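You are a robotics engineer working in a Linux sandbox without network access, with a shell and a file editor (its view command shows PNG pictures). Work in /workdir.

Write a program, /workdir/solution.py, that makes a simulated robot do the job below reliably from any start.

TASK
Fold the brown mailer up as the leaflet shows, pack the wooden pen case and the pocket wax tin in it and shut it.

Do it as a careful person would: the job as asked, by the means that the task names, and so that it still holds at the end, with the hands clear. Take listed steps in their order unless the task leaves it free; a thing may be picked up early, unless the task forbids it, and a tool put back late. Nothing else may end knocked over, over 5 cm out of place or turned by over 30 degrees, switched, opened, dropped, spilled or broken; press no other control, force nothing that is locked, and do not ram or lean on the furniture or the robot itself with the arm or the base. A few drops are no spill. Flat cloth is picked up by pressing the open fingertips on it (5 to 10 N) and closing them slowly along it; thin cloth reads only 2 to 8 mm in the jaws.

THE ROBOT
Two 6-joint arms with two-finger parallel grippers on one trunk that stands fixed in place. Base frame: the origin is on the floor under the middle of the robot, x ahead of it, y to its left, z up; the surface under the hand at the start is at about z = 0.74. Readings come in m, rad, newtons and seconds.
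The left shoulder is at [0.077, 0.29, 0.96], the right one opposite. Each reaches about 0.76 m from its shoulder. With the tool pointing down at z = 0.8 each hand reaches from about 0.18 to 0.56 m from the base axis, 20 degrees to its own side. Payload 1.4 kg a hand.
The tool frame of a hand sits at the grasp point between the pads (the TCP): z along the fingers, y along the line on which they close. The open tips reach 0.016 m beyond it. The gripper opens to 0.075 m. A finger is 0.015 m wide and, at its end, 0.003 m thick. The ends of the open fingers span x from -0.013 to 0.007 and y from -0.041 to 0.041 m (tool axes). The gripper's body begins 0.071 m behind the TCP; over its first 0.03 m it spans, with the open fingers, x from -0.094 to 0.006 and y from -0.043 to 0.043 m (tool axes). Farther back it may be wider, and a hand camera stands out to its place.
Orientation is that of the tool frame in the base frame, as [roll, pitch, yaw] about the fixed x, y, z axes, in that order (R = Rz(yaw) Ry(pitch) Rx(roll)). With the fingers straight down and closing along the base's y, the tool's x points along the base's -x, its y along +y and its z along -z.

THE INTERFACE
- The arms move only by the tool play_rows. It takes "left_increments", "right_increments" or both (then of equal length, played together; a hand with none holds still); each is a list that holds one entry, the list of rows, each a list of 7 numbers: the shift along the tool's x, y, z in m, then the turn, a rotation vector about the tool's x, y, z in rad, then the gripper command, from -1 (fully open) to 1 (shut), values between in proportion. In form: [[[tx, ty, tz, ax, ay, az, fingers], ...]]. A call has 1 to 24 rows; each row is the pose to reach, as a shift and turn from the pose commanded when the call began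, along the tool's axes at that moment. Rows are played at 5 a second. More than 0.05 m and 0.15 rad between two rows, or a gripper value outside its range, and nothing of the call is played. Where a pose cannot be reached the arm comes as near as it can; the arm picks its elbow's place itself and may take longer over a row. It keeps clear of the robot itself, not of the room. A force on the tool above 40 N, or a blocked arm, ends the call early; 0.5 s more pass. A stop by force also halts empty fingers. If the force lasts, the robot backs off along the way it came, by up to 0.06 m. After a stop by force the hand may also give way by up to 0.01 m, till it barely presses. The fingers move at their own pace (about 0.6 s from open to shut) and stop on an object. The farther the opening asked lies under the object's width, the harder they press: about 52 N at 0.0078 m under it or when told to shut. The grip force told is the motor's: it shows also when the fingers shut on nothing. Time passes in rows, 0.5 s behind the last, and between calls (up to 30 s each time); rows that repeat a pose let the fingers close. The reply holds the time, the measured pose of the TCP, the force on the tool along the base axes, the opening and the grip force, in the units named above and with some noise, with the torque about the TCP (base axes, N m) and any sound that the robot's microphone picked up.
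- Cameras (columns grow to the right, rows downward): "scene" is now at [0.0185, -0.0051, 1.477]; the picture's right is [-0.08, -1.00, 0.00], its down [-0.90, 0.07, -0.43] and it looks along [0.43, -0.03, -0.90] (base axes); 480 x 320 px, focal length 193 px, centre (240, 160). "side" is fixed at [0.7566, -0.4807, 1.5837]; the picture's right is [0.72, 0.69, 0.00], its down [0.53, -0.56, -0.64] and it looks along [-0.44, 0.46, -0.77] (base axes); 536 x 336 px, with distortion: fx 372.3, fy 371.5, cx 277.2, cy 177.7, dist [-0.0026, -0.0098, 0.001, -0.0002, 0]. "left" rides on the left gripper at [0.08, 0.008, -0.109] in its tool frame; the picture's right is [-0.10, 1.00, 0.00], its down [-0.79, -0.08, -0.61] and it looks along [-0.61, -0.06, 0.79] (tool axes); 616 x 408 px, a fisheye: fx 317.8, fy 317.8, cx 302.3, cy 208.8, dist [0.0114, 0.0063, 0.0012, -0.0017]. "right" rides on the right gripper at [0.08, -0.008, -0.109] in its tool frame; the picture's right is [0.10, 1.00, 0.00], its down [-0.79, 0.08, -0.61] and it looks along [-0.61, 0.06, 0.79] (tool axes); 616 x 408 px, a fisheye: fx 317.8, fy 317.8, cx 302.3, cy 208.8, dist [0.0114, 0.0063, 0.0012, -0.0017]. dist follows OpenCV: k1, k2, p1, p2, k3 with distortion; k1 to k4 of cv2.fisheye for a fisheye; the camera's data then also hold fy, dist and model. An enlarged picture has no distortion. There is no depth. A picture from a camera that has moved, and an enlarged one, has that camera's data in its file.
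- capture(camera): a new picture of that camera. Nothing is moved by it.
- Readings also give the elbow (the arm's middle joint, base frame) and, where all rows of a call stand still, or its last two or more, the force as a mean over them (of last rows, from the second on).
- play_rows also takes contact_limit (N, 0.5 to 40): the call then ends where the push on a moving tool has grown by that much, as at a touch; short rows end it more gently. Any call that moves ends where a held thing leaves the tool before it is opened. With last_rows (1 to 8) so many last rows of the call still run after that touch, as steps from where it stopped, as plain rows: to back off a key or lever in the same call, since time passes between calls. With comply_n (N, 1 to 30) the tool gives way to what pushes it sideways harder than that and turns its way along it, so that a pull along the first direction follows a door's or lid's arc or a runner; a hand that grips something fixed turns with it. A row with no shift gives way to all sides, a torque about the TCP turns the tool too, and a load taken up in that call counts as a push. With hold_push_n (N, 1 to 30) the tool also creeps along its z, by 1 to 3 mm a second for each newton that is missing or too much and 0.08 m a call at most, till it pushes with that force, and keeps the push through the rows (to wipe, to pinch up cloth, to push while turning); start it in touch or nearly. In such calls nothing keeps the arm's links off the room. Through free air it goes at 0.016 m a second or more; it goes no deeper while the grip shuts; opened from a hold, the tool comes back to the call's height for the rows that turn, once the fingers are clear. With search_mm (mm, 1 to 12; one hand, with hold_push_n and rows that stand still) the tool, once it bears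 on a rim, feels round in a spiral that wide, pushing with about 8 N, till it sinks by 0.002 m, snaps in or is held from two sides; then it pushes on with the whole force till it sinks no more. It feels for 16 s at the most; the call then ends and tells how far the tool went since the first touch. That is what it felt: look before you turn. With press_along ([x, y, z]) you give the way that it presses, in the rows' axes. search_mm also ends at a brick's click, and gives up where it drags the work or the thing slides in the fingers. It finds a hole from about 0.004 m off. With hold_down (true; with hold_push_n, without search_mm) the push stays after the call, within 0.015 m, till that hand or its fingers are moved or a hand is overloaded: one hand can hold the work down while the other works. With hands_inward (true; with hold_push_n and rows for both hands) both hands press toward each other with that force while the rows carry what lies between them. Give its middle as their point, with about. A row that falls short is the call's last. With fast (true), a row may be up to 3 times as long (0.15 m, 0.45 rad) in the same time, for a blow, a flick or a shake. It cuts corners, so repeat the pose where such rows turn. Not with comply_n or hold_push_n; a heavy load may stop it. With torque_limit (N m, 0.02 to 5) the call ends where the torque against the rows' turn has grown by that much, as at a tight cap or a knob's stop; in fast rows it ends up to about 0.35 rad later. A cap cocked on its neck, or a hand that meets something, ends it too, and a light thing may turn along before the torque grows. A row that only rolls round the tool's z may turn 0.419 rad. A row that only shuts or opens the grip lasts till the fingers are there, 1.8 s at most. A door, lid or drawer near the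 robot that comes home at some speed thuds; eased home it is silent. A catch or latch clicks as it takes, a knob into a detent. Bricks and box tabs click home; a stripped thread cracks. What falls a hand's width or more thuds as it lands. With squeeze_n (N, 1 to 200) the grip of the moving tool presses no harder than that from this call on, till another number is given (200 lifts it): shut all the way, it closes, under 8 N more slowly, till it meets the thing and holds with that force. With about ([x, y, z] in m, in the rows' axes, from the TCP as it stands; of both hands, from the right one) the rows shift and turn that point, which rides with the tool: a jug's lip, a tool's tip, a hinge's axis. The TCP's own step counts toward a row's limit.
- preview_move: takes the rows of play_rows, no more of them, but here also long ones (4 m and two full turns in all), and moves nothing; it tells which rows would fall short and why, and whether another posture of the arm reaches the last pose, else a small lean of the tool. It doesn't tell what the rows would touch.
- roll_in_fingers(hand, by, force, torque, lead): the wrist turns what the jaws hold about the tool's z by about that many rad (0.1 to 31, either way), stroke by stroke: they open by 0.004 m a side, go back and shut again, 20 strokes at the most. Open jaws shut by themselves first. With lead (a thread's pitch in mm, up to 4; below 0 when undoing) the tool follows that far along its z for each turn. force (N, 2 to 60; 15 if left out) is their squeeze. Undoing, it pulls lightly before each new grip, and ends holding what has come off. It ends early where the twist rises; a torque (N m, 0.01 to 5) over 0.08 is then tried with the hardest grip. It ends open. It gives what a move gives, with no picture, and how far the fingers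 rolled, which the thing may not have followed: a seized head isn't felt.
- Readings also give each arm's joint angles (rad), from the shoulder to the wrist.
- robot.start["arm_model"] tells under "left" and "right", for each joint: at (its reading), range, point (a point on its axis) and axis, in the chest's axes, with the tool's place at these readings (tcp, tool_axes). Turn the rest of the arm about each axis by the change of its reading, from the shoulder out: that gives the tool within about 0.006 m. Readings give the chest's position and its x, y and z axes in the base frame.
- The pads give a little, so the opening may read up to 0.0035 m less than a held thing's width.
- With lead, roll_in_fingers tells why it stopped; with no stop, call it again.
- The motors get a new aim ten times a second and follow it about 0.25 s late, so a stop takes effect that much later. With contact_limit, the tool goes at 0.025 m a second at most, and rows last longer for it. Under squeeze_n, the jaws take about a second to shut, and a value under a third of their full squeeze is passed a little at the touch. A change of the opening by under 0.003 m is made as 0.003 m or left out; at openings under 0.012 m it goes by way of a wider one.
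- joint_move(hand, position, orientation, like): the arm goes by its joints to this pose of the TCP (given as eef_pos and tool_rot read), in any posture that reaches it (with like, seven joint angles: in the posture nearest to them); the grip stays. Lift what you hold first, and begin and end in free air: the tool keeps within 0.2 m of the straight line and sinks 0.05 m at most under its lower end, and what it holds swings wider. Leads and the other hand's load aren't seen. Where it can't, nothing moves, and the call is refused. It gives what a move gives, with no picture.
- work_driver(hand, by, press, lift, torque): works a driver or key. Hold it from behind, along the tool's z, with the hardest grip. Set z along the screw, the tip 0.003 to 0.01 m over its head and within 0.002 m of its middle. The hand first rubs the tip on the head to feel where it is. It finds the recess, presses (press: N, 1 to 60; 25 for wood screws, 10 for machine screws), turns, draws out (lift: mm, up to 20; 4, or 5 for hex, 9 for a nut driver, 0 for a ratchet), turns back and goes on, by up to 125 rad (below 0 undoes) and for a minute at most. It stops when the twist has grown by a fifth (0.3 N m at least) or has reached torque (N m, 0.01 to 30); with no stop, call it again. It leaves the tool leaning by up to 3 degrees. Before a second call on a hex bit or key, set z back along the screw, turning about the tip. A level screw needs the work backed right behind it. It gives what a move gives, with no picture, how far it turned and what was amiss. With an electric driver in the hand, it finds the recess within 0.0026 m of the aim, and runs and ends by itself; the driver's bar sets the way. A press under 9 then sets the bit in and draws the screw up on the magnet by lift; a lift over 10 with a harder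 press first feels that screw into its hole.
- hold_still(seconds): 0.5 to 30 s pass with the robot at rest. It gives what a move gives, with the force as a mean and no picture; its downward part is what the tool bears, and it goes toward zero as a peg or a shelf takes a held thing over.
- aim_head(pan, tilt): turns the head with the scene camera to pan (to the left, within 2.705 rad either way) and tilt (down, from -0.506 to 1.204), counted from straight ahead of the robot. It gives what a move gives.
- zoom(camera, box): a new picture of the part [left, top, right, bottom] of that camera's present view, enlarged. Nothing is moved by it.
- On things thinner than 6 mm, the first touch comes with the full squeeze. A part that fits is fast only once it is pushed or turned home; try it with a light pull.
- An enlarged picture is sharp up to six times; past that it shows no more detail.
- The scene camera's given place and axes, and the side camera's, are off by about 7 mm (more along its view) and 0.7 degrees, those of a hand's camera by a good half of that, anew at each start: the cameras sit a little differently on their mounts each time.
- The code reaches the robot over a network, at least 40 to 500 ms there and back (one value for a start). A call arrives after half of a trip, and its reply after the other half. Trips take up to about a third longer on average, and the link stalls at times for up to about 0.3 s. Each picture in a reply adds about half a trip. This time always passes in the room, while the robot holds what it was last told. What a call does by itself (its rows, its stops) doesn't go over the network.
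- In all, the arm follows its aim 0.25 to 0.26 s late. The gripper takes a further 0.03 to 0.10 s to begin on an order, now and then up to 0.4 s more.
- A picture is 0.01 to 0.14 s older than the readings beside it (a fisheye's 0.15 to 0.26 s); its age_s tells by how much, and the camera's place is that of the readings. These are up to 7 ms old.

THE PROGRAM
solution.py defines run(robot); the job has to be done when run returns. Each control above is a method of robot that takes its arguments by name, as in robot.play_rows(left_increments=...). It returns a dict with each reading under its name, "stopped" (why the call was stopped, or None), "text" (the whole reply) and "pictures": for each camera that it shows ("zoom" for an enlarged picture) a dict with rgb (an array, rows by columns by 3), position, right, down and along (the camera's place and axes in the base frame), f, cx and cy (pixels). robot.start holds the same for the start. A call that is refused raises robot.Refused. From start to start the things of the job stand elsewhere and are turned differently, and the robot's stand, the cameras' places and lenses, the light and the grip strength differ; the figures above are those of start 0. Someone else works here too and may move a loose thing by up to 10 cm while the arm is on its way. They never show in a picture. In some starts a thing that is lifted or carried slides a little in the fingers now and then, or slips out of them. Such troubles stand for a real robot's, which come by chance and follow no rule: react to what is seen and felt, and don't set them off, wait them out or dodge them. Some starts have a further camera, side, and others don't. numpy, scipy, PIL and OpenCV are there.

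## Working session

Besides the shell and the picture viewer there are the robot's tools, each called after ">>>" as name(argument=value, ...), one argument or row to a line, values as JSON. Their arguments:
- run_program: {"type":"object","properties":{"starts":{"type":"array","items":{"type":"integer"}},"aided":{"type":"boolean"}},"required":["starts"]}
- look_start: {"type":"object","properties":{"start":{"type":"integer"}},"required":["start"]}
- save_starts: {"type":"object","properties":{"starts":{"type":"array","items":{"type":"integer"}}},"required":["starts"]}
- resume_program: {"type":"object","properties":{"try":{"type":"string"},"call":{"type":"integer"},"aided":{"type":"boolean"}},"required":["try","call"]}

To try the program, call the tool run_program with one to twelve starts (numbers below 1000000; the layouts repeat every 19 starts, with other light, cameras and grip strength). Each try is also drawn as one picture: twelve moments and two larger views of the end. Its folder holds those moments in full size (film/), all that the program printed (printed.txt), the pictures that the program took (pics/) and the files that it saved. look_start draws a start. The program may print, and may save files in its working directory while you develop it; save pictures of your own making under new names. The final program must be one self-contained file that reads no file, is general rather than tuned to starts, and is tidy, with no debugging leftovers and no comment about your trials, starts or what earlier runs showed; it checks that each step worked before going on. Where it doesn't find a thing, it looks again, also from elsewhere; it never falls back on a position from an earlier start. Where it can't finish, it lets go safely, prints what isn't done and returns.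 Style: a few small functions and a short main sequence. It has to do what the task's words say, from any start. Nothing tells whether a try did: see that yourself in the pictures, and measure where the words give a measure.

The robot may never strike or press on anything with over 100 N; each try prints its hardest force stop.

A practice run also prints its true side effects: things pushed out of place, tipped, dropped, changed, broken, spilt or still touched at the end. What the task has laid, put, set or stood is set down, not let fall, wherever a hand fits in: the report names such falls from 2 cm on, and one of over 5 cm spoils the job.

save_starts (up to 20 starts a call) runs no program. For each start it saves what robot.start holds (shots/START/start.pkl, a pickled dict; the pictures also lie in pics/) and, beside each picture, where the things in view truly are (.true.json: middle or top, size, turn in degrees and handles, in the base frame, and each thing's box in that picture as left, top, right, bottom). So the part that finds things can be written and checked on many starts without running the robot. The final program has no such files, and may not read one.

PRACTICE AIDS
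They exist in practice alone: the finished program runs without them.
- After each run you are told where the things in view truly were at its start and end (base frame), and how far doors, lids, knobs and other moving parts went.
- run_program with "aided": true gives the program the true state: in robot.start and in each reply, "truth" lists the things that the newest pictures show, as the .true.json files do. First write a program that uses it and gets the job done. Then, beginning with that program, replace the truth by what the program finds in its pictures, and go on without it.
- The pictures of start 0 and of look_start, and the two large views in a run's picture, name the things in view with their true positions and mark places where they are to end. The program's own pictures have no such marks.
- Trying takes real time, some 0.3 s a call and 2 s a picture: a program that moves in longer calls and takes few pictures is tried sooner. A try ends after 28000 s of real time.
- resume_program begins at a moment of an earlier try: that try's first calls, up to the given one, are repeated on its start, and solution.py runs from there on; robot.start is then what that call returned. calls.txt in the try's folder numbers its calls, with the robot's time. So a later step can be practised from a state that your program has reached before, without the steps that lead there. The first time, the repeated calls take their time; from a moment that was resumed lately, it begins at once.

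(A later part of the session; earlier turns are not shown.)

```bash
cd /workdir && cat src/rig.py src/dbg.py src/go.py
```

```text
# ---------------------------------------------------------------- moving the arms

class Trouble(Exception):
    """A step did not go as it should."""


class Unfinished(Exception):
    """A step still fails after several attempts."""


class Arm:
    """One arm: where it is meant to be (aim), and the command that gets a soft arm with friction there."""

    def __init__(self, name, reply):
        self.name, self.side, self.u = name, SIDE[name], -SIDE[name]
        self.zero, self.mount, self.width = np.zeros(6), np.eye(4), 75
        self.note(reply)
        self.restart()

    def restart(self):
        self.lead, self.trim = np.zeros((2, 6))
        self.force, self.point = np.zeros((2, 3))
        self.sent, self.aim, self.q = self.read @ inv(TIP), self.now(), self.joints_now()

    def note(self, reply):
        R = Rotation.from_euler('xyz', reply[self.name + '_tool_rot']).as_matrix()
        self.read = pose(np.array(reply[self.name + '_eef_pos']) * 1000, R) @ TIP
        self.opening, self.felt = reply[self.name + '_width'] * 1000, reply[self.name + '_wrist_force']

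    def joints_now(self):
        return joints(self.side, self.read) + self.zero

    def now(self):
        return forward(self.side, self.joints_now())[0]

    def command(self, T, force=None, width=None):
        """The row (pose, width) that takes the hand to T, pushing with its force and leaning into each joint's
        friction."""
        self.force = self.force if force is None else force
        self.width = self.width if width is None else width
        T = reachable(self.side, T)
        q = joints(self.side, T)
        q += forward(self.side, q)[1].T @ np.r_[self.force, np.cross(T[:3, :3] @ self.point, self.force)] / STIFFNESS
        lead = np.clip(self.lead + (q - self.q) / 0.002, -1, 1)
        self.trim *= np.clip(1 - abs(lead - self.lead) / 2, 0, 1) * np.exp(-abs(q - self.q) / 0.5)
        self.aim, self.q, self.lead = T, q, lead
        q = np.clip(q - self.zero + lead * FRICTION - SAG + self.trim, Q_LOW + 0.01, Q_HIGH - 0.01)
        return forward(self.side, q)[0] @ inv(TIP), self.width

    def line(self, *goals, pace=35):
        """Poses from the present aim through the goals, a row apart, slowing down at the end."""
        *path, A, B = [self.aim] + [T for A, B in zip([self.aim, *goals], goals) for T in steps(A, B, pace, min(pace / 2.2, 7.5))]
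        return [*path, A][1:] + [between(A, B, u) for u in ((0.55, 0.85, 1) if gap(A, B)[0] > 14 else (1,))]

    def rows_for(self, A, B):
        """How many rows a step between two commands takes: no joint races, and the hand sinks slowly near the table."""
        swing = abs(joints(self.side, A @ TIP) - joints(self.side, B @ TIP)).max() / 0.15
        fall = (A - B)[2, 3] / max((B[2, 3] - TABLE - 16) / 3.5, 9)
        return max(len(steps(A, B, 49, 8.5)), int(max(swing, fall)) + 1)

    def miss(self):
        """How far the worse fingertip is from its aim."""
        tips = [[0, 20, 0], [0, -20, 0], [0, 0, -30]]
        return np.linalg.norm(apply(self.now(), tips) - apply(self.aim, tips), axis=1).max()

    def correct(self):
        error = joints(self.side, self.aim) - self.joints_now()
        off = abs(error) > [0.002, 0.002, 0.002, 0.003, 0.004, 0.008]
        short = off & (error * self.lead > 0)
        self.trim = np.where(short, self.trim + error, np.where(off, 0, self.trim)).clip(-0.09, 0.09)
        self.lead = np.where(off, np.sign(error), self.lead)


class Rig:
    """The robot, with what is known of the mailer: its pose (box) and the angles of its creases."""

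    def __init__(self, robot):
        self.robot = robot
        self.left, self.right = self.arms = [Arm(name, robot.start) for name in SIDE]
        self.box, self.angles, self.items = np.eye(4), dict.fromkeys(PANELS, 0.0), {}
        self.head, self.seen, self.clicks = np.eye(4), dict(self.angles), 0
        self.goal = self.holder = None
        self.loose, self.latched = set(), set()

    def call(self, control, **arguments):
        reply = getattr(self.robot, control)(**arguments)
        for arm in self.arms:
            if arm.name + '_eef_pos' in reply:
                arm.note(reply)
        self.clicks += str(reply.get('heard')).count('click')
        return reply

    def other(self, arm):
        return self.left if arm is self.right else self.right

    def play(self, paths, **options):
        """Plays one path for each arm, together. A path's entries are poses, or (pose, force, width)."""
        n = max(map(len, paths.values()))
        rows = [[arm.command(*e) if isinstance(e, tuple) else arm.command(e) for e in (path + path[-1:] * n)[:n]]
                for arm, path in paths.items()]
        self.send(list(paths), list(zip(*rows)), options)

    def send(self, arms, goals, options):
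        """Sends goals, each a (pose, width) for every arm, in rows and calls of a size that the robot takes."""
        rows = [[(arm.sent, arm.width) for arm in arms]]
        for goal in goals:
            pairs = [(A, B, width) for (A, _), (B, width) in zip(rows[-1], goal)]
            n = max(arm.rows_for(A, B) for arm, (A, B, _) in zip(arms, pairs))
            rows += [[(between(A, B, (k + 1) / n), width) for A, B, width in pairs] for k in range(n)]
        for i in range(1, len(rows), 24):
            increments = {}
            for arm, part in zip(arms, zip(*rows[i:i + 24])):
                moves = [(inv(arm.sent) @ T, 1 - width / 37.5) for T, width in part]
                increments[arm.name + '_increments'] = [
                    [np.r_[T[:3, 3] / 1000, rotvec(T[:3, :3]), grip].tolist() for T, grip in moves]]
                arm.sent = part[-1][0]
            reply = self.call('play_rows', **increments, **options)
            if 'left the tool' in str(reply['stopped']):
                idle = [(arm, arm.sent) for arm in self.arms if arm not in arms]
                for arm in self.arms:
                    arm.sent = arm.read @ inv(TIP)
                for arm, T in idle:
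                    self.send([arm], [[(T, arm.width)]], {})
                return self.send(arms, rows[i + int(re.search(r'row (\d+)', reply['stopped'])[1]) - 1:], options)
            short = np.array(re.findall(r'short by ([\d.]+) m and ([\d.]+) rad', reply['text']), float).reshape(-1, 2)
            if reply['stopped'] or (short > [0.014, 0.09]).any():
                for arm in self.arms if reply['stopped'] else arms:
                    arm.restart()
                raise Trouble(reply['stopped'] or 'a pose was out of reach')

    def jump(self, arm, T):
        """Goes to T by the joints, after which the robot's command is known exactly."""
        goal = arm.command(T, np.zeros(3))[0]
        self.call('joint_move', hand=arm.name, position=(goal[:3, 3] / 1000).tolist(),
                  orientation=Rotation.from_matrix(goal[:3, :3]).as_euler('xyz').tolist())
        arm.sent = goal

    def go(self, arm, *goals, pace=35, width=None, **options):
        arm.width = arm.width if width is None else width
        self.play({arm: arm.line(*goals, pace=pace)}, **options)

    def settle(self, arm, within=1.5, tries=3):
        for _ in range(tries):
            if arm.miss() > within:
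                arm.correct()
                self.play({arm: [arm.aim] * 2})

    def grip(self, arm, width, force=200):
        self.go(arm, arm.aim, width=width, squeeze_n=force)

    def press(self, arm, newtons, point=(0, 0, 0)):
        arm.force, arm.point = np.array([0, 0, -newtons], float), np.array(point, float)
        self.play({arm: [arm.aim] * 2})

    def at(self, p, R, tip=(0, 0, 0)):
        """The hand pose with this point of the hand at p; p and R are in the mailer's frame."""
        return self.box @ pose(p, R) @ pose(-np.array(tip))
import pickle, time, glob
OUT = open('out.txt', 'w', buffering=1)
np.set_printoptions(precision=1, suppress=True, linewidth=220)
LOG = []
NAMES = {'front wall': 'front', 'back wall': 'back', 'lid': 'lid', 'tuck flap': 'tuck'}
for _e in ('left', 'right'):
    NAMES.update({f'{_e} {a}': f'{_e} {b}' for a, b in [('front ear', 'front ear'), ('back ear', 'back ear'), ('outer wall', 'outer'), ('wall top', 'top'), ('inner wall', 'inner'), ('lid wing', 'wing')]})


def say(*a, **k):
    print(*a, file=OUT, **k)


_call = Rig.call


def _logged(self, control, **kw):
    r = _call(self, control, **kw)
    self.n = getattr(self, 'n', 0) + 1
    self.last = {k: v for k, v in r.items() if k != 'pictures'} if 'left_eef_pos' in r else {**getattr(self, 'last', {}), 'truth': r.get('truth')}
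    if not hasattr(self, 'tr'): self.tr, self.things = {}, {}
    self.fresh = set()
    for t in r.get('truth') or []:
        self.things[t['name']] = t
        if 'now' in t:
            self.tr[NAMES[t['name'][13:]]] = t['now']; self.fresh.add(NAMES[t['name'][13:]])
    for l in r['text'].split('\n'):
        if 'out of reach' in l or 'sound' in l or 'heard' in l or 'click' in l: say(self.n, '!!', l[:400])
    extra = set(r) - getattr(self, 'keys', set(r)) - {'truth'}; self.keys = getattr(self, 'keys', set()) | set(r)
    extra = {k for k in extra if 'mean force' not in k and 'times' not in k and 'allow a turn' not in k and 'stopped in' not in k and 'taken' not in k and 'heard' not in k and 'out of reach' not in k}
    if extra: say(self.n, 'KEYS', {k: r[k] for k in extra})
    if r.get('stopped'): say(self.n, 'STOPPED', r['stopped'])
    if r.get('pictures'):
        LOG.append(dict(n=self.n, control=control, kw=kw, pictures=r['pictures'], tr=dict(self.tr), fresh=set(self.fresh), things=dict(self.things), box=self.box.copy(), angles=dict(self.angles), loose=set(self.loose), seen=dict(self.seen),
                        arms=[{k: v for k, v in vars(a).items() if k != 'view'} for a in self.arms], extra={k: getattr(self, k) for k in ('head', 'truth0', 'box0') if hasattr(self, k)}))
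    return r


Rig.call = _logged


def short(n):
    return ''.join(w[0] for w in n.split()) if ' ' in n else n


def truth_pose(rig):
    t = rig.things['brown mailer']
    return pose([t['centre'][0] * 1000, t['centre'][1] * 1000, TABLE], rot('z', t['yaw']))


def truth_box(rig):
    return rig.box0 @ inv(rig.truth0) @ truth_pose(rig)


def state(rig, full=False):
    if 'brown mailer' not in rig.things: return ''
    d = inv(rig.box) @ truth_box(rig) if hasattr(rig, 'truth0') else np.eye(4)
    t = rig.things['brown mailer']
    if not hasattr(rig, 'told') or full: rig.told = {}
    news = {k: v for k, v in rig.tr.items() if abs(v - rig.told.get(k, 0)) > 1.4}
    rig.told.update(news)
    return ' '.join('%s%s%.0f' % (short(k), '=' if k in rig.fresh else '~', v) for k, v in news.items()) + ' box%+.0f,%+.0f,%+.0f' % (d[0, 3], d[1, 3], heading(d)) + (' tilt%d' % t['tilt'] if t['tilt'] else '')


def fmt(v):
    return ','.join('%d' % round(x) for x in v)


def show(rig, arm, tag=''):
    T = arm.now()
    R = rig.box[:3, :3].T
    say(rig.n, tag, arm.name[0], fmt(apply(inv(rig.box), T[:3, 3])), 'e', fmt(R @ (T - arm.aim)[:3, 3]),
        'F', fmt(R @ rig.last[arm.name + '_wrist_force']), 'w%.0f g%.0f' % (arm.opening, rig.last[arm.name + '_grip_force']), state(rig))


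def plain(o):
    return {k: ('View', vars(v)) if isinstance(v, View) else v for k, v in vars(o).items() if k not in ('robot', 'arms', 'left', 'right', 'backdrop', 'holder')}


def revive(d):
    for k, v in d.items():
        if isinstance(v, tuple) and len(v) == 2 and isinstance(v[0], str) and v[0] == 'View':
            d[k] = View.__new__(View); vars(d[k]).update(v[1])
    return d


def save(rig, name=None):
    pickle.dump(LOG, open('log.pkl', 'wb'))
    if name:
        pickle.dump((plain(rig), [plain(a) for a in rig.arms]), open(f'state_{name}.pkl', 'wb'))
        say('STATE', name, 'call', rig.n)


def load(robot, run, name):
    rig = Rig(robot)
    d, arms = pickle.load(open(f'/workdir/runs/{run}/state_{name}.pkl', 'rb'))
    vars(rig).update(revive(d))
    rig.backdrop = brown_besides(rig.scene, rig.box0)
    for a, v in zip(rig.arms, arms):
        vars(a).update(revive(v))
        if 'cmd' in v and 'sent' not in v: a.sent = v['cmd'] @ inv(TIP)
    return rig


def peek(rig, p=(0, 0, 30), half=75):
    u = rig.scene.pixels(apply(rig.box, p))
    rig.call('zoom', camera='scene', box=[int(u[0] - half), int(u[1] - half / 1.5), int(u[0] + half), int(u[1] + half / 1.5)])


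def guarded(rig, f, *a):
    try:
        f(rig, *a)
    except Trouble as e:
        say('TROUBLE', e)
    except Exception:
        import traceback; say('\n'.join(l[:150] for l in traceback.format_exc().split('\n') if '~~' not in l and '^^' not in l))
    say(state(rig, True))
    save(rig, "end")


def started(rig):
    rig.box0 = rig.box
    for arm in rig.arms: say(arm.zero * 1000, arm.mount[:3, 3])
    if rig.things:
        rig.truth0 = truth_pose(rig)
        say('frame', (rig.box0 - rig.truth0)[:2, 3], heading(inv(rig.truth0) @ rig.box0))


def looked(rig, fit, box, angles):
    aided = hasattr(rig, 'truth0')
    d, e = inv(rig.box) @ box, inv(truth_box(rig)) @ box if aided else np.eye(4)
    out = ['%s%.0f' % (short(k), v) + ('/%.0f' % rig.tr[k] if aided and abs(v - rig.tr.get(k, v)) > 3.5 and k[-3:] not in ('top', 'ner') else '') for k, v in angles.items()
           if (k in rig.loose and abs(v - rig.seen[k]) > 3.5) or aided and k in rig.loose and abs(v - rig.tr.get(k, v)) > 6 and k[-3:] not in ('top', 'ner')]
    say(rig.n, 'LOOK', *out, 'q%.0f' % (100 * fit) if fit < 0.9 else '', 'box%+.0f,%+.0f,%+.0f' % (d[0, 3], d[1, 3], heading(d)) if gap(d, np.eye(4))[0] > 5 or abs(heading(d)) > 2.5 else '',
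        'ERR%+.0f,%+.0f,%+.0f' % (e[0, 3], e[1, 3], heading(e)) if gap(e, np.eye(4))[0] > 3.5 or abs(heading(e)) > 1.5 else '')


def found(rig, name, item, score):
    t, err = rig.things.get({'pen case': 'wooden pen case', 'tin': 'pocket wax tin'}[name]), ''
    if t and hasattr(rig, 'truth0'):
        U = rig.box0 @ inv(rig.truth0) @ pose([t['centre'][0] * 1000, t['centre'][1] * 1000, t['centre'][2] * 1000 - 9], rot('z', t['yaw']))
        err = 'err ' + fmt((item - U)[:3, 3]) + ' tilt %d' % t['tilt']
    say(rig.n, 'item', name, '%.2f' % score, fmt(item[:3, 3]), 'in box', fmt((inv(rig.box) @ item)[:3, 3]), '%.0f' % heading(inv(rig.box) @ item), err)
_until = until


def until(rig, what, *a, **k):
    if what in STOP_AT: bring(rig); raise Unfinished('STOP ' + what)
    if what not in rig.finished:
        _until(rig, what, *a, **k)
        if 'lifting' not in what: rig.finished.add(what)


def once(rig, what):
    new = what not in rig.finished
    rig.finished.add(what)
    return new


def stage(rig, what):
    say('##', what, 'call', rig.n, 't=%.0f' % rig.last['time'])
    pickle.dump((plain(rig), [plain(a) for a in rig.arms]), open(f'state_{rig.n}.pkl', 'wb'))


def main(rig):
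    rig.finished = getattr(rig, 'finished', set())
    try:
        job(rig)
        say('DONE')
    except Unfinished as e:
        say('UNFINISHED', e)


STOP_AT = ()


def run(robot):
    guarded(Rig(robot), main)
```

```bash
cd /workdir && cat src/track.py src/items.py src/look.py
```

```text
# ---------------------------------------------------------------- seeing how the mailer stands and is folded

def slab(name):
    """A panel's corners on both faces, and the ends and outward normals of its cut edges."""
    corners = np.array(PANELS[name][3], float)
    creases = [(point, axis) for other, (parent, point, axis, _) in PANELS.items() if parent and name in (other, parent)]
    ends, normals = [], []
    for edge in np.stack([corners, np.roll(corners, -1, 0)], 1):
        if all(abs((edge - point) @ axis[::-1]).max() > 2 for point, axis in creases):
            n = np.cross(unit([*(edge[1] - edge[0]), 0]), UP)
            ends += [[*p, 1.5] for p in edge]
            normals.append(n * np.sign(n[:2] @ (edge[0] - corners.mean(0))))
    if name == 'lid':
        ends, normals = [(u * x, y, 0) for x, y in PRINT for u in (-1, 1)], [-UP] * len(PRINT)
    return np.array([(*p, z) for p in corners for z in (0, 3)] + ends), np.reshape(normals, (-1, 3))


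PRINT = [(61, 161), (61, 169), (44, 187), (44, 191)]  # half length and Y of the lines of print on the lid's outside
SLABS = {name: slab(name) for name in PANELS}
LIMITS = {'front': (0, 110), 'back': (0, 110), 'lid': (-50, 94), 'tuck': (0, 125), 'ear': (-40, 130),
          'wing': (-20, 130), 'outer': (0, 91), 'inner': (0, 110), 'top': (0, 110)}


def placed(box, angles):
    """Each panel's frame and points in the room."""
    frames = {}
    for name, (parent, *_) in PANELS.items():
        frames[name] = frames[parent] @ hinge(name, angles[name]) if parent else box
    return frames, {name: apply(T, SLABS[name][0]) for name, T in frames.items()}


def corners(box, angles):
    return np.vstack([P[:len(PANELS[name][3])] for name, P in placed(box, angles)[1].items()])


def sketch(view, box, angles):
    """The mailer as the camera would see it: 1 on card, and more on cut edges, the more they face the camera."""
    image = np.zeros(view.rgb.shape[:2], np.uint8)
    frames, points = placed(box, angles)
    for name in sorted(PANELS, key=lambda name: points[name][:len(PANELS[name][3]), 2].mean()):
        n = 2 * len(PANELS[name][3])
        uv = np.round(view.pixels(points[name]) * 16).astype(np.int32)
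        cv2.fillConvexPoly(image, cv2.convexHull(uv[:n]), 1, shift=4)
        facing = SLABS[name][1] @ frames[name][:3, :3].T @ unit(view.T[:3, 3] - points[name][0])
        for a, b, share in zip(uv[n::2].tolist(), uv[n + 1::2].tolist(), facing):
            if share > 0.1:
                cv2.line(image, a, b, int(100 * min(share, 0.7)), shift=4)
    return image


def brownness(view):
    """From 1 for card to -1 for the table. Warm shadows lack the card's red; the dark platform speaks for neither."""
    light = view.rgb.mean(2)
    bright = np.percentile(light, 70)
    tints = np.log(cv2.GaussianBlur(view.rgb, (0, 0), 0.6) + 20) @ np.float32([[1, 1.02], [0, -0.73], [-1, -0.23]])
    warm, red = np.moveaxis(tints - np.percentile(tints[light > 0.7 * bright], 30, axis=0), 2, 0)
    brown = np.clip((warm - 0.15) / 0.1, -1, np.where(cv2.dilate(cv2.blur(red, (3, 3)), np.ones((5, 5))) > 0.1, 1, -0.5))
    low = np.arange(len(light))[:, None] > view.pixels([175, 0, 890])[1]
    return np.float32(np.where(low & (brown < 0) & (light < 0.55 * bright), 0, brown))


def brown_besides(view, box):
    """Marks what else is brown behind the flat blank, such as the leaflet's drawings."""
    blank = cv2.dilate(sketch(view, box, dict.fromkeys(PANELS, 0)), np.ones((9, 9)))
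    brown = cv2.dilate(np.uint8((brownness(view) > -0.3) & (blank == 0)), np.ones((2, 2)))
    brown[int(view.pixels([570, 0, TABLE])[1]):] = 0
    return view, np.float32(brown)


def evidence(view, backdrop):
    """For each pixel, how much it speaks for the mailer, and for a cut edge amid card."""
    card, (first, brown) = brownness(view), backdrop
    scale = view.f / first.f
    brown = cv2.warpAffine(brown, np.c_[np.diag(scale), view.c - scale * first.c], card.shape[::-1])
    grey = np.log(view.rgb.mean(2) + 15)
    busy = cv2.GaussianBlur(abs(grey - cv2.medianBlur(grey, 5)), (0, 0), 1.1)
    amid = cv2.erode(np.uint8(cv2.blur(card, (3, 3)) > 0.2), np.ones((5, 5)))
    return np.minimum(card, 1 - brown), np.float32(amid * (np.tanh((busy - np.median(busy)) / 0.12) - 0.25) / 14)


def search_place(view, card, box, angles):
    """The pose, however far from this one, in which the mailer's outline covers most card."""
    small = cv2.copyMakeBorder(cv2.pyrDown(card), 60, 60, 60, 60, cv2.BORDER_CONSTANT)
    u, v = np.meshgrid(*[np.arange(-120, 121, 2)] * 2)
    best = (-np.inf,)
    for turn in range(-40, 41, 4):
        shape = cv2.pyrDown(np.float32(sketch(view, box @ slide([0, 0, turn]), angles) > 0))
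        score = cv2.matchTemplate(small, shape, cv2.TM_CCORR) - np.hypot(u, v) / 2 - abs(turn)
        best = max(best, (score.max(), turn, u.flat[score.argmax()], v.flat[score.argmax()]))
    uv = view.pixels(apply(box, [[0, 0, 0], [1, 0, 0], [0, 1, 0]]))
    return box @ slide([*np.linalg.solve((uv[1:] - uv[0]).T, best[2:]), best[1]])


def fit_mailer(view, card, cut, box, angles, loose):
    """Searches from this pose and these angles for those that explain the picture best; gives a score with them. Each
    quantity is varied in turn, both alone and with the others making up for it."""
    def state(x):
        return box @ slide(x[:3] * [1, 1, 0.4]), {**angles, **dict(zip(loose, x[3:]))}

    def rated(x):
        image = sketch(view, *state(x))
        return np.vdot(np.float32(image > 0), card) + np.vdot(np.float32(image), cut) - abs(x - start)[3:].clip(0, 15).sum(), x

    def scan(way, amounts):
        tried = np.unique(np.clip(best[1] + np.outer(amounts, way), low, high), axis=0)
        return max([best, *map(rated, tried)], key=lambda entry: entry[0])

    low, high = np.transpose([(-200, 200)] * 3 + [LIMITS[name.split()[-1]] for name in loose])
    start = np.clip([0.0, 0, 0] + [angles[name] for name in loose], low, high)
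    best, alone = rated(start), np.eye(len(start))
    for step in (2, 1.5, 1, 0.5, 0.5):
        J = np.array([(view.pixels(corners(*state(best[1] + way))) - view.pixels(corners(*state(best[1])))).ravel() for way in alone])
        together = np.linalg.inv(J @ J.T + 0.3 * alone)
        for k, way in enumerate([*alone, *together / together.diagonal()[:, None]]):
            best = scan(way, np.arange(-160, 161, 4) if step > 1 and 3 <= k < len(start) else step * np.array([-9, -6, -3, 3, 6, 9]))
            best = scan(way, step * np.array([-2, -1, 1, 2]))
    return best[0], *state(best[1])


def track(view, backdrop, box, guesses, loose):
    """How well the mailer's outline is borne out in a head picture (1 at best), with its pose and angles."""
    card, cut = evidence(view, backdrop)
    starts = [(box, angles) for angles in guesses]
    starts += [(far, angles) for angles in guesses for far in [search_place(view, card, box, angles)]
               if gap(far, box)[0] > 6 or gap(far, box)[1] > 3]
    fits = [fit_mailer(view, card, cut, *start, sorted(loose, key=list(PANELS).index)) for start in starts]
    _, box, angles = max(fits, key=lambda fit: fit[0] + 40 * (fit is fits[0]))
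    shape = np.uint8(sketch(view, box, angles) > 0)
    inner, outer = (shape != change(shape, np.ones((11, 11))) for change in (cv2.erode, cv2.dilate))
    return (card[inner].sum() - card[outer].sum()) / (abs(card[inner | outer]).sum() + 1), box, angles
# ---------------------------------------------------------------- seeing the pen case and the tin
# An item's frame lies under its middle; the pen case's X runs along it.

TOP = 18
TOPS = {'pen case': np.array([(75, -18), (75, 18), (-75, 18), (-75, -18)]),
        'tin': 23.5 * np.array([(np.cos(a), np.sin(a)) for a in np.arange(12) * np.pi / 6])}
TINTS = {'pen case': [0, 2, -1], 'tin': [-2, 2, 0]}  # pale wood, green label


def match_item(view, name, frame, reach, cell, turns):
    """The pose near this frame at which the item's top stands out best all round its rim, and how well (1 at best)."""
    rim, out = along_outline(TOPS[name], 2)
    r = int(np.linalg.norm(rim[:, :2], axis=1).max() / cell) + 2
    X, Y = np.meshgrid(*[cell * np.arange(-n - r, n + r + 1) for n in np.int32(np.divide(reach, cell))])
    uv = view.pixels(apply(frame, np.dstack([X, Y, np.full(X.shape, TOP)])))
    tint = cv2.GaussianBlur(np.log(view.sample(uv) + 20) @ np.float32(TINTS[name]), (0, 0), 1.0)
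    slope = np.dstack([cv2.Sobel(tint, -1, 1, 0), cv2.Sobel(tint, -1, 0, 1)]) / 8
    slope *= np.float32(view.inside(uv)[..., None] / np.hypot(np.linalg.norm(slope, axis=2, keepdims=True), 0.02))
    best = (-1, 0, 0, 0)
    for turn in turns if name == 'pen case' else [0]:
        shape, (u, v, _) = np.zeros((2 * r + 1, 2 * r + 1, 2), np.float32), np.int32(np.round(rim @ rot('z', turn).T / cell)).T + r
        np.add.at(shape, (v, u), -(out @ rot('z', turn).T)[:, :2] / len(rim))
        _, score, _, (u, v) = cv2.minMaxLoc(cv2.matchTemplate(slope, shape, cv2.TM_CCORR))
        best = max(best, (score, X[v + r, u + r], Y[v + r, u + r], turn))
    return frame @ slide(best[1:]), best[0]


def find_item(view, name, frame, reach, turn=90):
    rough = match_item(view, name, frame, reach, 3, np.arange(-turn, turn + 1, 3))[0]
    return match_item(view, name, rough, (6, 6), 1, np.arange(-3, 3.1, 0.5))
# ---------------------------------------------------------------- looking

def head_view(rig, P=None, rim=12):
    """A new head picture: all of it, or enlarged round these points."""
    if P is None:
        view = View(rig.call('capture', camera='scene')['pictures']['scene'])
    else:
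        uv, size = rig.scene.pixels(P), np.array(rig.scene.rgb.shape[1::-1])
        low, high = uv.min(0) - rim, uv.max(0) + rim
        half = size / 2 * np.clip(max((high - low) / size), 1 / 6, 0.98)
        middle = np.clip((low + high) / 2, half, size - half)
        box = [int(v) for v in (*(middle - half), *(middle + half))]
        view = View(rig.call('zoom', camera='scene', box=box)['pictures']['zoom'])
    view.T = view.T @ rig.head
    return view


def hand_view(rig, arm):
    view = View(rig.call('capture', camera=arm.name)['pictures'][arm.name])
    view.T = arm.now() @ inv(arm.read) @ view.T @ arm.mount
    return view


def look_for_blank(rig):
    """Finds the flat blank with the head, which turns elsewhere if it isn't seen straight ahead."""
    for pan, tilt in ((0, 1.1), (0, 0.95), (0.4, 1.1), (-0.4, 1.1)):
        rig.call('aim_head', pan=pan, tilt=tilt)
        rig.call('hold_still', seconds=1)
        rig.scene = head_view(rig)
        box, score = find_blank(rig.scene); say('blank %.2f' % score)
        if score > 0.45:
            return box
    raise Unfinished('finding the mailer')


def start_up(rig):
    """Finds the blank, and uses it as the target on which both hands and the head are calibrated."""
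    rest(rig)
    seen = look_for_blank(rig)
    for _ in range(3):
        rig.box = seen
        surveys = [survey(rig, arm) for arm in rig.arms]
        seen = look_for_blank(rig)
        if gap(seen, rig.box)[0] < 6 and min(len(shots) for shots, _ in surveys) > 2:
            break
    else:
        raise Unfinished('measuring the mailer')
    calibrate(rig, surveys)
    rest(rig)
    view = head_view(rig, apply(seen, RIM))
    rig.head = inv(view.T) @ rig.box @ fit_rim(view, inv(seen) @ view.T, (12, 6, 3, 3))[0]
    rig.scene.T = rig.scene.T @ rig.head
    rig.backdrop = brown_besides(rig.scene, rig.box); started(rig)


def guesses(rig):
    """The angles that a step should have left, those from before it, and those of a side that has sprung back out."""
    sprung = [{**rig.angles, end + ' outer': 52, end + ' top': 45, end + ' inner': 64}
              for end in SIDE if end + ' outer' in rig.loose and rig.angles[end + ' outer'] > 80]
    changed = any(abs(rig.seen[name] - rig.angles[name]) > 8 for name in PANELS)
    return [rig.angles, *[rig.seen] * changed, *sprung]


def observe(rig, box, tried, loose, rim):
    view = head_view(rig, np.vstack([corners(box, angles) for angles in tried]), rim)
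    fit, box, angles = track(view, rig.backdrop, box, tried, loose)
    if rim > 12 or not view.inside(view.pixels(corners(box, angles))).all():
        return track(head_view(rig, corners(box, angles)), rig.backdrop, box, [angles], loose)
    return fit, box, angles


def look(rig):
    """Brings the mailer's pose and angles up to date; looks wider and assumes less while they don't fit."""
    best = observe(rig, rig.box, guesses(rig), rig.loose, 12)
    for turn, loose in ((0, rig.loose), (70, rig.loose), (-70, rig.loose), (0, set(PANELS) - {'floor'})):
        if best[0] < 0.73:
            say('poor fit %.2f' % best[0])
            best = max(best, observe(rig, rig.box @ slide([0, 0, turn]), guesses(rig), loose, 45), key=lambda seen: seen[0])
    looked(rig, *best)
    if best[0] < 0.6:
        raise Unfinished('finding the mailer again')
    rig.box, rig.seen = best[1:]
    for end in SIDE:
        if rig.seen[end + ' outer'] > 80:
            rig.seen.update({end + ' outer': 90, end + ' top': 90, end + ' inner': 90})
    rig.angles.update(rig.seen)


def sightings(rig, name):
    """Likely poses of an item, with their scores: in the box, on the table, and then as the hands see the table."""
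    if rig.latched:
        inside = rig.box @ pose([0, 0, 3])
        yield find_item(head_view(rig, corners(rig.box, rig.angles)), name, inside, (70, 45), 40)
    table = pose([430, 0, TABLE]), (310, 640)
    rough = find_item(head_view(rig), name, *table)[0]
    yield find_item(head_view(rig, apply(rough, [[0, 0, 0]]), 35), name, rough, (24, 24), 15)
    for x, y, spin in ((265, 420, 68), (360, 480, 20), (400, 300, 68)):
        for arm in rig.arms:
            rig.go(arm, pose([x, y * arm.side, 960], rot('z', -spin * arm.side) @ DOWN), pace=42)
            view = hand_view(rig, arm)
            park(rig, arm)
            yield find_item(view, name, *table)


def look_for(rig, name):
    for item, score in sightings(rig, name):
        found(rig, name, item, score)
        if score > 0.68:
            rig.items[name] = item
            return item
    raise Unfinished(f'finding the {name}')


def look_closely(rig, arm, name, item):
    """An item's pose as seen from the hand that hovers over it."""
    seen, score = find_item(hand_view(rig, arm), name, item, (120, 120), 39); found(rig, name, seen, score)
    if score < 0.55 or gap(seen, item)[0] > 25 or gap(seen, item)[1] > 15:
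        raise Trouble(f'the {name} is no longer where it was')
    return seen


def look_in_hand(rig, arm, name, grip):
    """The hand's pose in the frame of the item that it holds."""
    check_grip(arm, WIDTH[name], name)
    seen, score = find_item(hand_view(rig, arm), name, arm.now() @ inv(grip), (25, 9), 6); found(rig, name, seen, score)
    return inv(seen) @ arm.now() if score > 0.5 else grip
```

```bash
cd /workdir && cat src/pack.py src/lid.py
```

```text
# ---------------------------------------------------------------- moving the pen case and the tin

WIDTH = {'pen case': 36, 'tin': 51}
LEAN = {'pen case': 30, 'tin': 20}


def grasp(lean):
    """The hand's pose round an item, in the item's frame; it leans toward its camera, on the side of -X."""
    return pose([0, 0, 5], rot('y', -lean) @ DOWN) @ pose([np.interp(lean, [-15, 15], [6, -4]), 0, -5 * np.sin(np.radians(abs(lean)))])


def turnings(rig, name):
    """The poses in which an item looks just as it lies."""
    return [rig.items[name] @ slide([0, 0, a]) for a in range(0, 360, 15 if name == 'tin' else 180)]


def plan_move(rig, name, goals, leans):
    """The arm, its grasp and the item's first and last pose that keep best clear of joint limits and the platform."""
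    def room(arm, T):
        camera, body, bulge = apply(T, [[100, 0, -125], [-44, 0, -150], [-94, 0, -75]])[:, 0]
        return min(min(camera - 175, 610 - camera, body - 240, bulge - 175) / 150, *(margin(arm.side, raised(T, z)) for z in (0, 60)))

    plans = []
    for arm in rig.arms:
        for k, grip in enumerate(map(grasp, leans)):
            first, last = (max(poses, key=lambda T: room(arm, T @ grip)) for poses in (turnings(rig, name), goals(arm)))
            merit = min(room(arm, first @ grip), room(arm, last @ grip), 0.25) + arm.side * first[1, 3] / 1000 - k / 50
            plans.append((merit, arm, grip, first, last))
    return max(plans, key=lambda plan: plan[0])[1:]


def pick(rig, arm, name, item, grip):
    rig.go(arm, raised(item @ grip, 130), raised(item @ grip, 55), width=75)
    rig.settle(arm, 2)
    T = look_closely(rig, arm, name, item) @ grip
    rig.go(arm, raised(T, 30), pace=20)
    rig.go(arm, T, pace=12)
    rig.settle(arm, 2); show(rig, arm, 'round')
    rig.grip(arm, 0, 30); show(rig, arm, 'gripped')
    check_grip(arm, WIDTH[name], name)
    rig.go(arm, raised(T, 12), pace=8)
    return T


def put_down(rig, arm, name, T):
    rig.go(arm, raised(T, 7), pace=15)
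    rig.settle(arm, 2)
    rig.go(arm, T, pace=4); show(rig, arm, 'down')
    rig.go(arm, raised(T, max((arm.now() - T)[2, 3], 0)))
    rig.grip(arm, WIDTH[name] + 12)
    rig.go(arm, raised(T, 30), pace=10)


def in_the_way(rig, name):
    ends = apply(look_for(rig, name), np.outer([-1, 1], [57 * (name == 'pen case'), 0, 0]))
    return abs(ends[:, 1]).min() < 412


def set_aside(rig, name):
    """Moves an item out to its own side of the table, just clear of the top."""
    def goals(arm):
        return [pose([420, 440 * arm.side, TABLE], rot('z', -a * arm.side)) for a in ((0, 45, 90) if name == 'tin' else [0])]

    arm, grip, item, goal = plan_move(rig, name, goals, (LEAN[name], 0, -15, -30))
    pick(rig, arm, name, item, grip)
    rig.go(arm, raised(goal @ grip, 14), pace=25); show(rig, arm, 'carried')
    check_grip(arm, WIDTH[name], name)
    put_down(rig, arm, name, goal @ grip)
    rig.go(arm, raised(arm.aim, 50))


def in_box(rig, name):
    return apply(inv(rig.box), rig.items[name][:3, 3])


def berth(rig, arm, name):
    """Where this hand leaves an item in the box."""
    return rig.box @ (pose([0, -3, 3], rot('z', 90 + 90 * arm.u)) if name == 'pen case' else pose([0, -11, 3], rot('z', 90)))


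def packed(rig, name):
    """Whether an item lies in the box, out of the way of the wings and the tuck."""
    look_for(rig, name)
    x, y, _ = in_box(rig, name)
    return abs(x) < (7 if y < 15 else 20) and abs(y) < 42 if name == 'pen case' else abs(x) < 55 and -23 < y < 42


def room_made(rig):
    look_for(rig, 'pen case')
    return in_box(rig, 'pen case')[1] > 28


def carry_in(rig, name):
    """Carries an item round the front of the lid and sets it down in the box."""
    arm, grip, item, goal = plan_move(rig, name, lambda arm: [berth(rig, arm, name)], [LEAN[name]])
    origin = pick(rig, arm, name, item, grip)
    beside = pose(rig.box[:3, :3] @ [260 * arm.u, -25, 0]) @ goal @ grip
    short = pose(rig.box[:3, 1] * -6 * (name == 'tin'))
    rig.go(arm, raised(beside, 15), pace=25)
    T = short @ goal @ look_in_hand(rig, arm, name, grip)
    try:
        rig.go(arm, raised(beside, 75), pose(rig.box[:3, 1] * -15) @ raised(T, 80), raised(T, 75), pace=28); show(rig, arm, 'over')
        T = goal @ look_in_hand(rig, arm, name, grip)
        rig.go(arm, raised(short @ T, 75))
        rig.settle(arm, 2)
        rig.go(arm, raised(short @ T, 9), pace=15)
        put_down(rig, arm, name, T)
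    except Trouble:
        if arm.width == 0 and arm.opening > 10:
            rig.go(arm, raised(arm.aim, (T - arm.aim)[2, 3] + 80), raised(beside, 80), raised(beside, 15), raised(origin, 15), pace=25)
            put_down(rig, arm, name, origin)
        raise
    rig.go(arm, raised(arm.aim, 110))


def shift(rig, arm, name):
    """Takes an item that is in the box and moves it to its place there."""
    goal, grip = berth(rig, arm, name), grasp(LEAN[name])
    T = min(turnings(rig, name), key=lambda item: gap(item, goal)[1]) @ grip
    rig.go(arm, raised(T, 130), raised(T, 35), width=WIDTH[name] + 20)
    rig.settle(arm, 2)
    rig.go(arm, T, pace=12)
    rig.settle(arm, 2)
    rig.grip(arm, 0, 30); show(rig, arm, 'gripped')
    check_grip(arm, WIDTH[name], name)
    put_down(rig, arm, name, goal @ grip)
    rig.go(arm, raised(arm.aim, 110))


def pack(rig, name):
    if (abs(in_box(rig, name)) < [90, 55, 10]).all():
        shift(rig, rig.right, name)
    else:
        carry_in(rig, name)


def push_back(rig, arm):
    """Opens the jaws between the front wall and the pen case, which slides it against the back wall."""
    x, y, _ = in_box(rig, 'pen case')
    front, R = min(y - 27, -31), held(rig, arm, 15, 5, 90)
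    rows = [(rig.at([x, front + width / 2, 11], R), None, width) for width in np.linspace(0, 15 - front, 10)]
    rig.go(arm, raised(rows[0][0], 110), raised(rows[0][0], 25), width=0)
    rig.settle(arm, 2)
    rig.go(arm, rows[0][0], pace=12)
    rig.play({arm: rows + rows[-1:]}); show(rig, arm, 'spread')
    rig.settle(arm, 2); show(rig, arm, 'pushed')
    rig.go(arm, rig.at([x, -10, 16], R), width=20)
    rig.go(arm, raised(arm.aim, 110))
# ---------------------------------------------------------------- the lid

def sideways(arm, lean):
    """A hand's orientation in the flat blank's axes for pinching a flap of the lid: the fingers point toward the
    back wall and lean in from the hand's own end."""
    return rot('z', -arm.u * lean) @ np.array([[arm.u, 0, 0], [0, 0, -1], [0, arm.u, 0]])


def crease_tuck(rig, arm):
    """Pinches the tuck from above and folds it toward the lid."""
    def grip(lid, tuck):
        M = folded('tuck', {**rig.angles, 'lid': lid, 'tuck': tuck})
        return rig.box @ M @ pose([57 * arm.u, 262, 1.5], sideways(arm, 30))

    lid = rig.angles['lid']
    path = [grip(np.interp(a, [40, 85, 122], [max(lid, -22), -26, -50]), a) for a in np.linspace(40, 122, 16)]
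    start = pose(grip(lid, rig.angles['tuck'])[:3, 3], path[0][:3, :3])
    clamp(rig, rig.other(arm))
    rig.go(arm, raised(drawn_back(start, 55), 15), drawn_back(start, 55), width=65)
    rig.settle(arm, 3)
    rig.go(arm, start, pace=15)
    rig.grip(arm, 0, 25); show(rig, arm, 'pinched')
    rig.play({arm: path})
    rig.settle(arm, 3); show(rig, arm, 'folded')
    rig.call('hold_still', seconds=6)
    rig.play({arm: path[:4:-1]}); show(rig, arm, 'back')
    rig.grip(arm, 60)
    rig.go(arm, drawn_back(arm.aim, 60), raised(drawn_back(arm.aim, 80), 20), pace=20)
    rig.angles.update(lid=-20, tuck=65)
    park(rig, arm)
    unclamp(rig, rig.other(arm))


def bend_wing(rig, arm):
    """Pinches a wing from the side and turns it forward."""
    name = arm.name + ' wing'

    def grip(lid, a):
        M = folded(name, {**rig.angles, 'lid': lid, name: a})
        return rig.box @ M @ pose([120 * arm.u, 176, 1.5], sideways(arm, 66))

    path = [grip(np.interp(a, [20, 60], [-6, -15]), a) for a in np.linspace(max(rig.angles[name], 10), 100, 14)]
    start = pose(grip(rig.angles['lid'], rig.angles[name])[:3, 3], path[0][:3, :3])
    rig.go(arm, raised(drawn_back(start, 60), 40), drawn_back(start, 50), width=60)
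    rig.settle(arm, 3)
    rig.go(arm, start, pace=15)
    rig.grip(arm, 0, 35); show(rig, arm, 'pinched')
    rig.play({arm: path}); show(rig, arm, 'turned')
    rig.call('hold_still', seconds=4)
    rig.play({arm: path[:6:-1]})
    rig.grip(arm, 40); show(rig, arm, 'open')
    rig.go(arm, drawn_back(arm.aim, 55), pace=20)
    rig.angles.update({'lid': -16, name: 55})


def pinch_wing(rig, arm):
    """One fingertip pushes a bent wing round; the other goes behind the lid, and they pinch the fold flat."""
    name = arm.name + ' wing'
    R = folded('lid', {'back': 90, 'lid': max(rig.angles['lid'], -8)})[:3, :3] @ sideways(arm, 76)

    def row(a, newtons=0, off=0):
        p = apply(folded(name, {**rig.angles, name: a}), [128 * arm.u, 168, -1 - off])
        width = 39 * np.sin(np.radians(max(a, 90))) + np.interp(a, [110, 165], [22, 6])
        return rig.at(p, R, pad(R, width, [0, -1, 0])), rig.box[:3, 0] * -arm.u * newtons, width

    start = row(rig.angles[name] - 5, 0, 10)[0]
    rig.go(arm, drawn_back(start, 45), start, width=62, squeeze_n=20)
    rig.settle(arm, 2); show(rig, arm, 'before')
    sweep = np.linspace(rig.angles[name], 165, 20)
    rig.play({arm: [row(a, np.interp(a, [50, 100, 140, 165], [0, 2.5, 2, 0])) for a in sweep]}); show(rig, arm, 'swept')
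    rig.grip(arm, 0, 20); show(rig, arm, 'pinched')
    rig.call('hold_still', seconds=1)
    rig.play({arm: [row(a) for a in np.linspace(160, 75, 11)]}); show(rig, arm, 'out')
    rig.go(arm, drawn_back(arm.aim, 60))
    rig.angles[name] = 97


def crease_wing(rig, arm):
    clamp(rig, rig.other(arm), 'front')
    (bend_wing if rig.angles[arm.name + ' wing'] < 42 else pinch_wing)(rig, arm)
    rig.go(arm, raised(arm.aim, 30))
    unclamp(rig, rig.other(arm))


def shut_lid(rig, arm):
    """One fingertip folds the tuck down and the other goes behind the lid. The jaws ride on that ridge, keeping the
    tuck bent, till it has entered the box; then the hind fingertip presses the lid home."""
    def spot(name, y, lid, tuck=114):
        return apply(folded(name, {**rig.angles, 'lid': lid, 'tuck': tuck}), [25 * arm.u, y, -0.5])

    def row(p, way, ahead, width, forward, down):
        R = rot('x', ahead) @ held(rig, arm, 20, 0, 90)
        return rig.at(p, R, pad(R, width, [0, way, 0]) + lowest(R)), rig.box[:3, :3] @ [0, -forward, -down], width

    def onto(u):
        lid, tuck = np.interp(u, [0, 1], [start, middle]), np.interp(u, [0, 0.8], [rig.angles['tuck'], 114])
        return row(spot('tuck', 263 + 5 * u, lid, tuck), -1, np.interp(lid, [-20, 0], [15, 0]), np.interp(u, [0.65, 1], [72, 46]), 0, 1 + 4 * u)

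    def riding(lid):
        p = spot('tuck', np.interp(lid, [5, 35], [268, 273]), lid)
        return row(p, -1, np.interp(lid, [25, 66], [0, 30]), 46, np.interp(lid, [5, 60], [0.4, -1.2]), np.interp(lid, [5, 40], [5, 4]))

    def pressing(lid, u, down):
        return row(spot('lid', 189 + 6 * u, lid), 1, np.interp(u, [0, 0.5, 1], [30, 15, 8]), np.interp(u, [0, 0.4, 1], [46, 50, 72]),
                   np.interp(lid, [66, 72, 90], [-0.5, 1.5, 0]), down)

    start = rig.angles['lid']
    middle = max(5, start + 12)
    T = onto(0)[0]
    rig.go(arm, pose(rig.box[:3, 1] * -50) @ raised(T, 40), raised(T, 20), width=72, squeeze_n=25)
    rig.settle(arm, 2)
    rig.go(arm, T, pace=8)
    rig.play({arm: [onto(u) for u in np.linspace(0, 0.65, 9)]}); show(rig, arm, 'onto')
    rig.play({arm: [onto(u) for u in np.linspace(0.7, 1, 7)]}); show(rig, arm, 'astride')
    rig.play({arm: [riding(a) for a in np.linspace(middle, max(middle, 45), 14)]}); show(rig, arm, 'riding')
    rig.settle(arm, 5, 2)
    rig.play({arm: [riding(a) for a in np.linspace(max(middle, 47), 56, 4)]}); show(rig, arm, 'bent')
    rig.play({arm: [riding(a) for a in np.linspace(58, 66, 5)]}); show(rig, arm, 'bent')
    rig.play({arm: [pressing(67 + 8 * min(2 * u, 1), u, 4.5 + u) for u in np.linspace(0, 1, 10)]}); show(rig, arm, 'open')
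    rig.play({arm: [pressing(a, 1, 6) for a in np.linspace(76, 90, 7)] + [pressing(90, 1, 12)] * 2}); show(rig, arm, 'home')
    rig.call('hold_still', seconds=12)
    let_up(rig, arm, height=70); show(rig, arm, 'away')
    rig.angles.update(back=91, lid=91, tuck=89)
```

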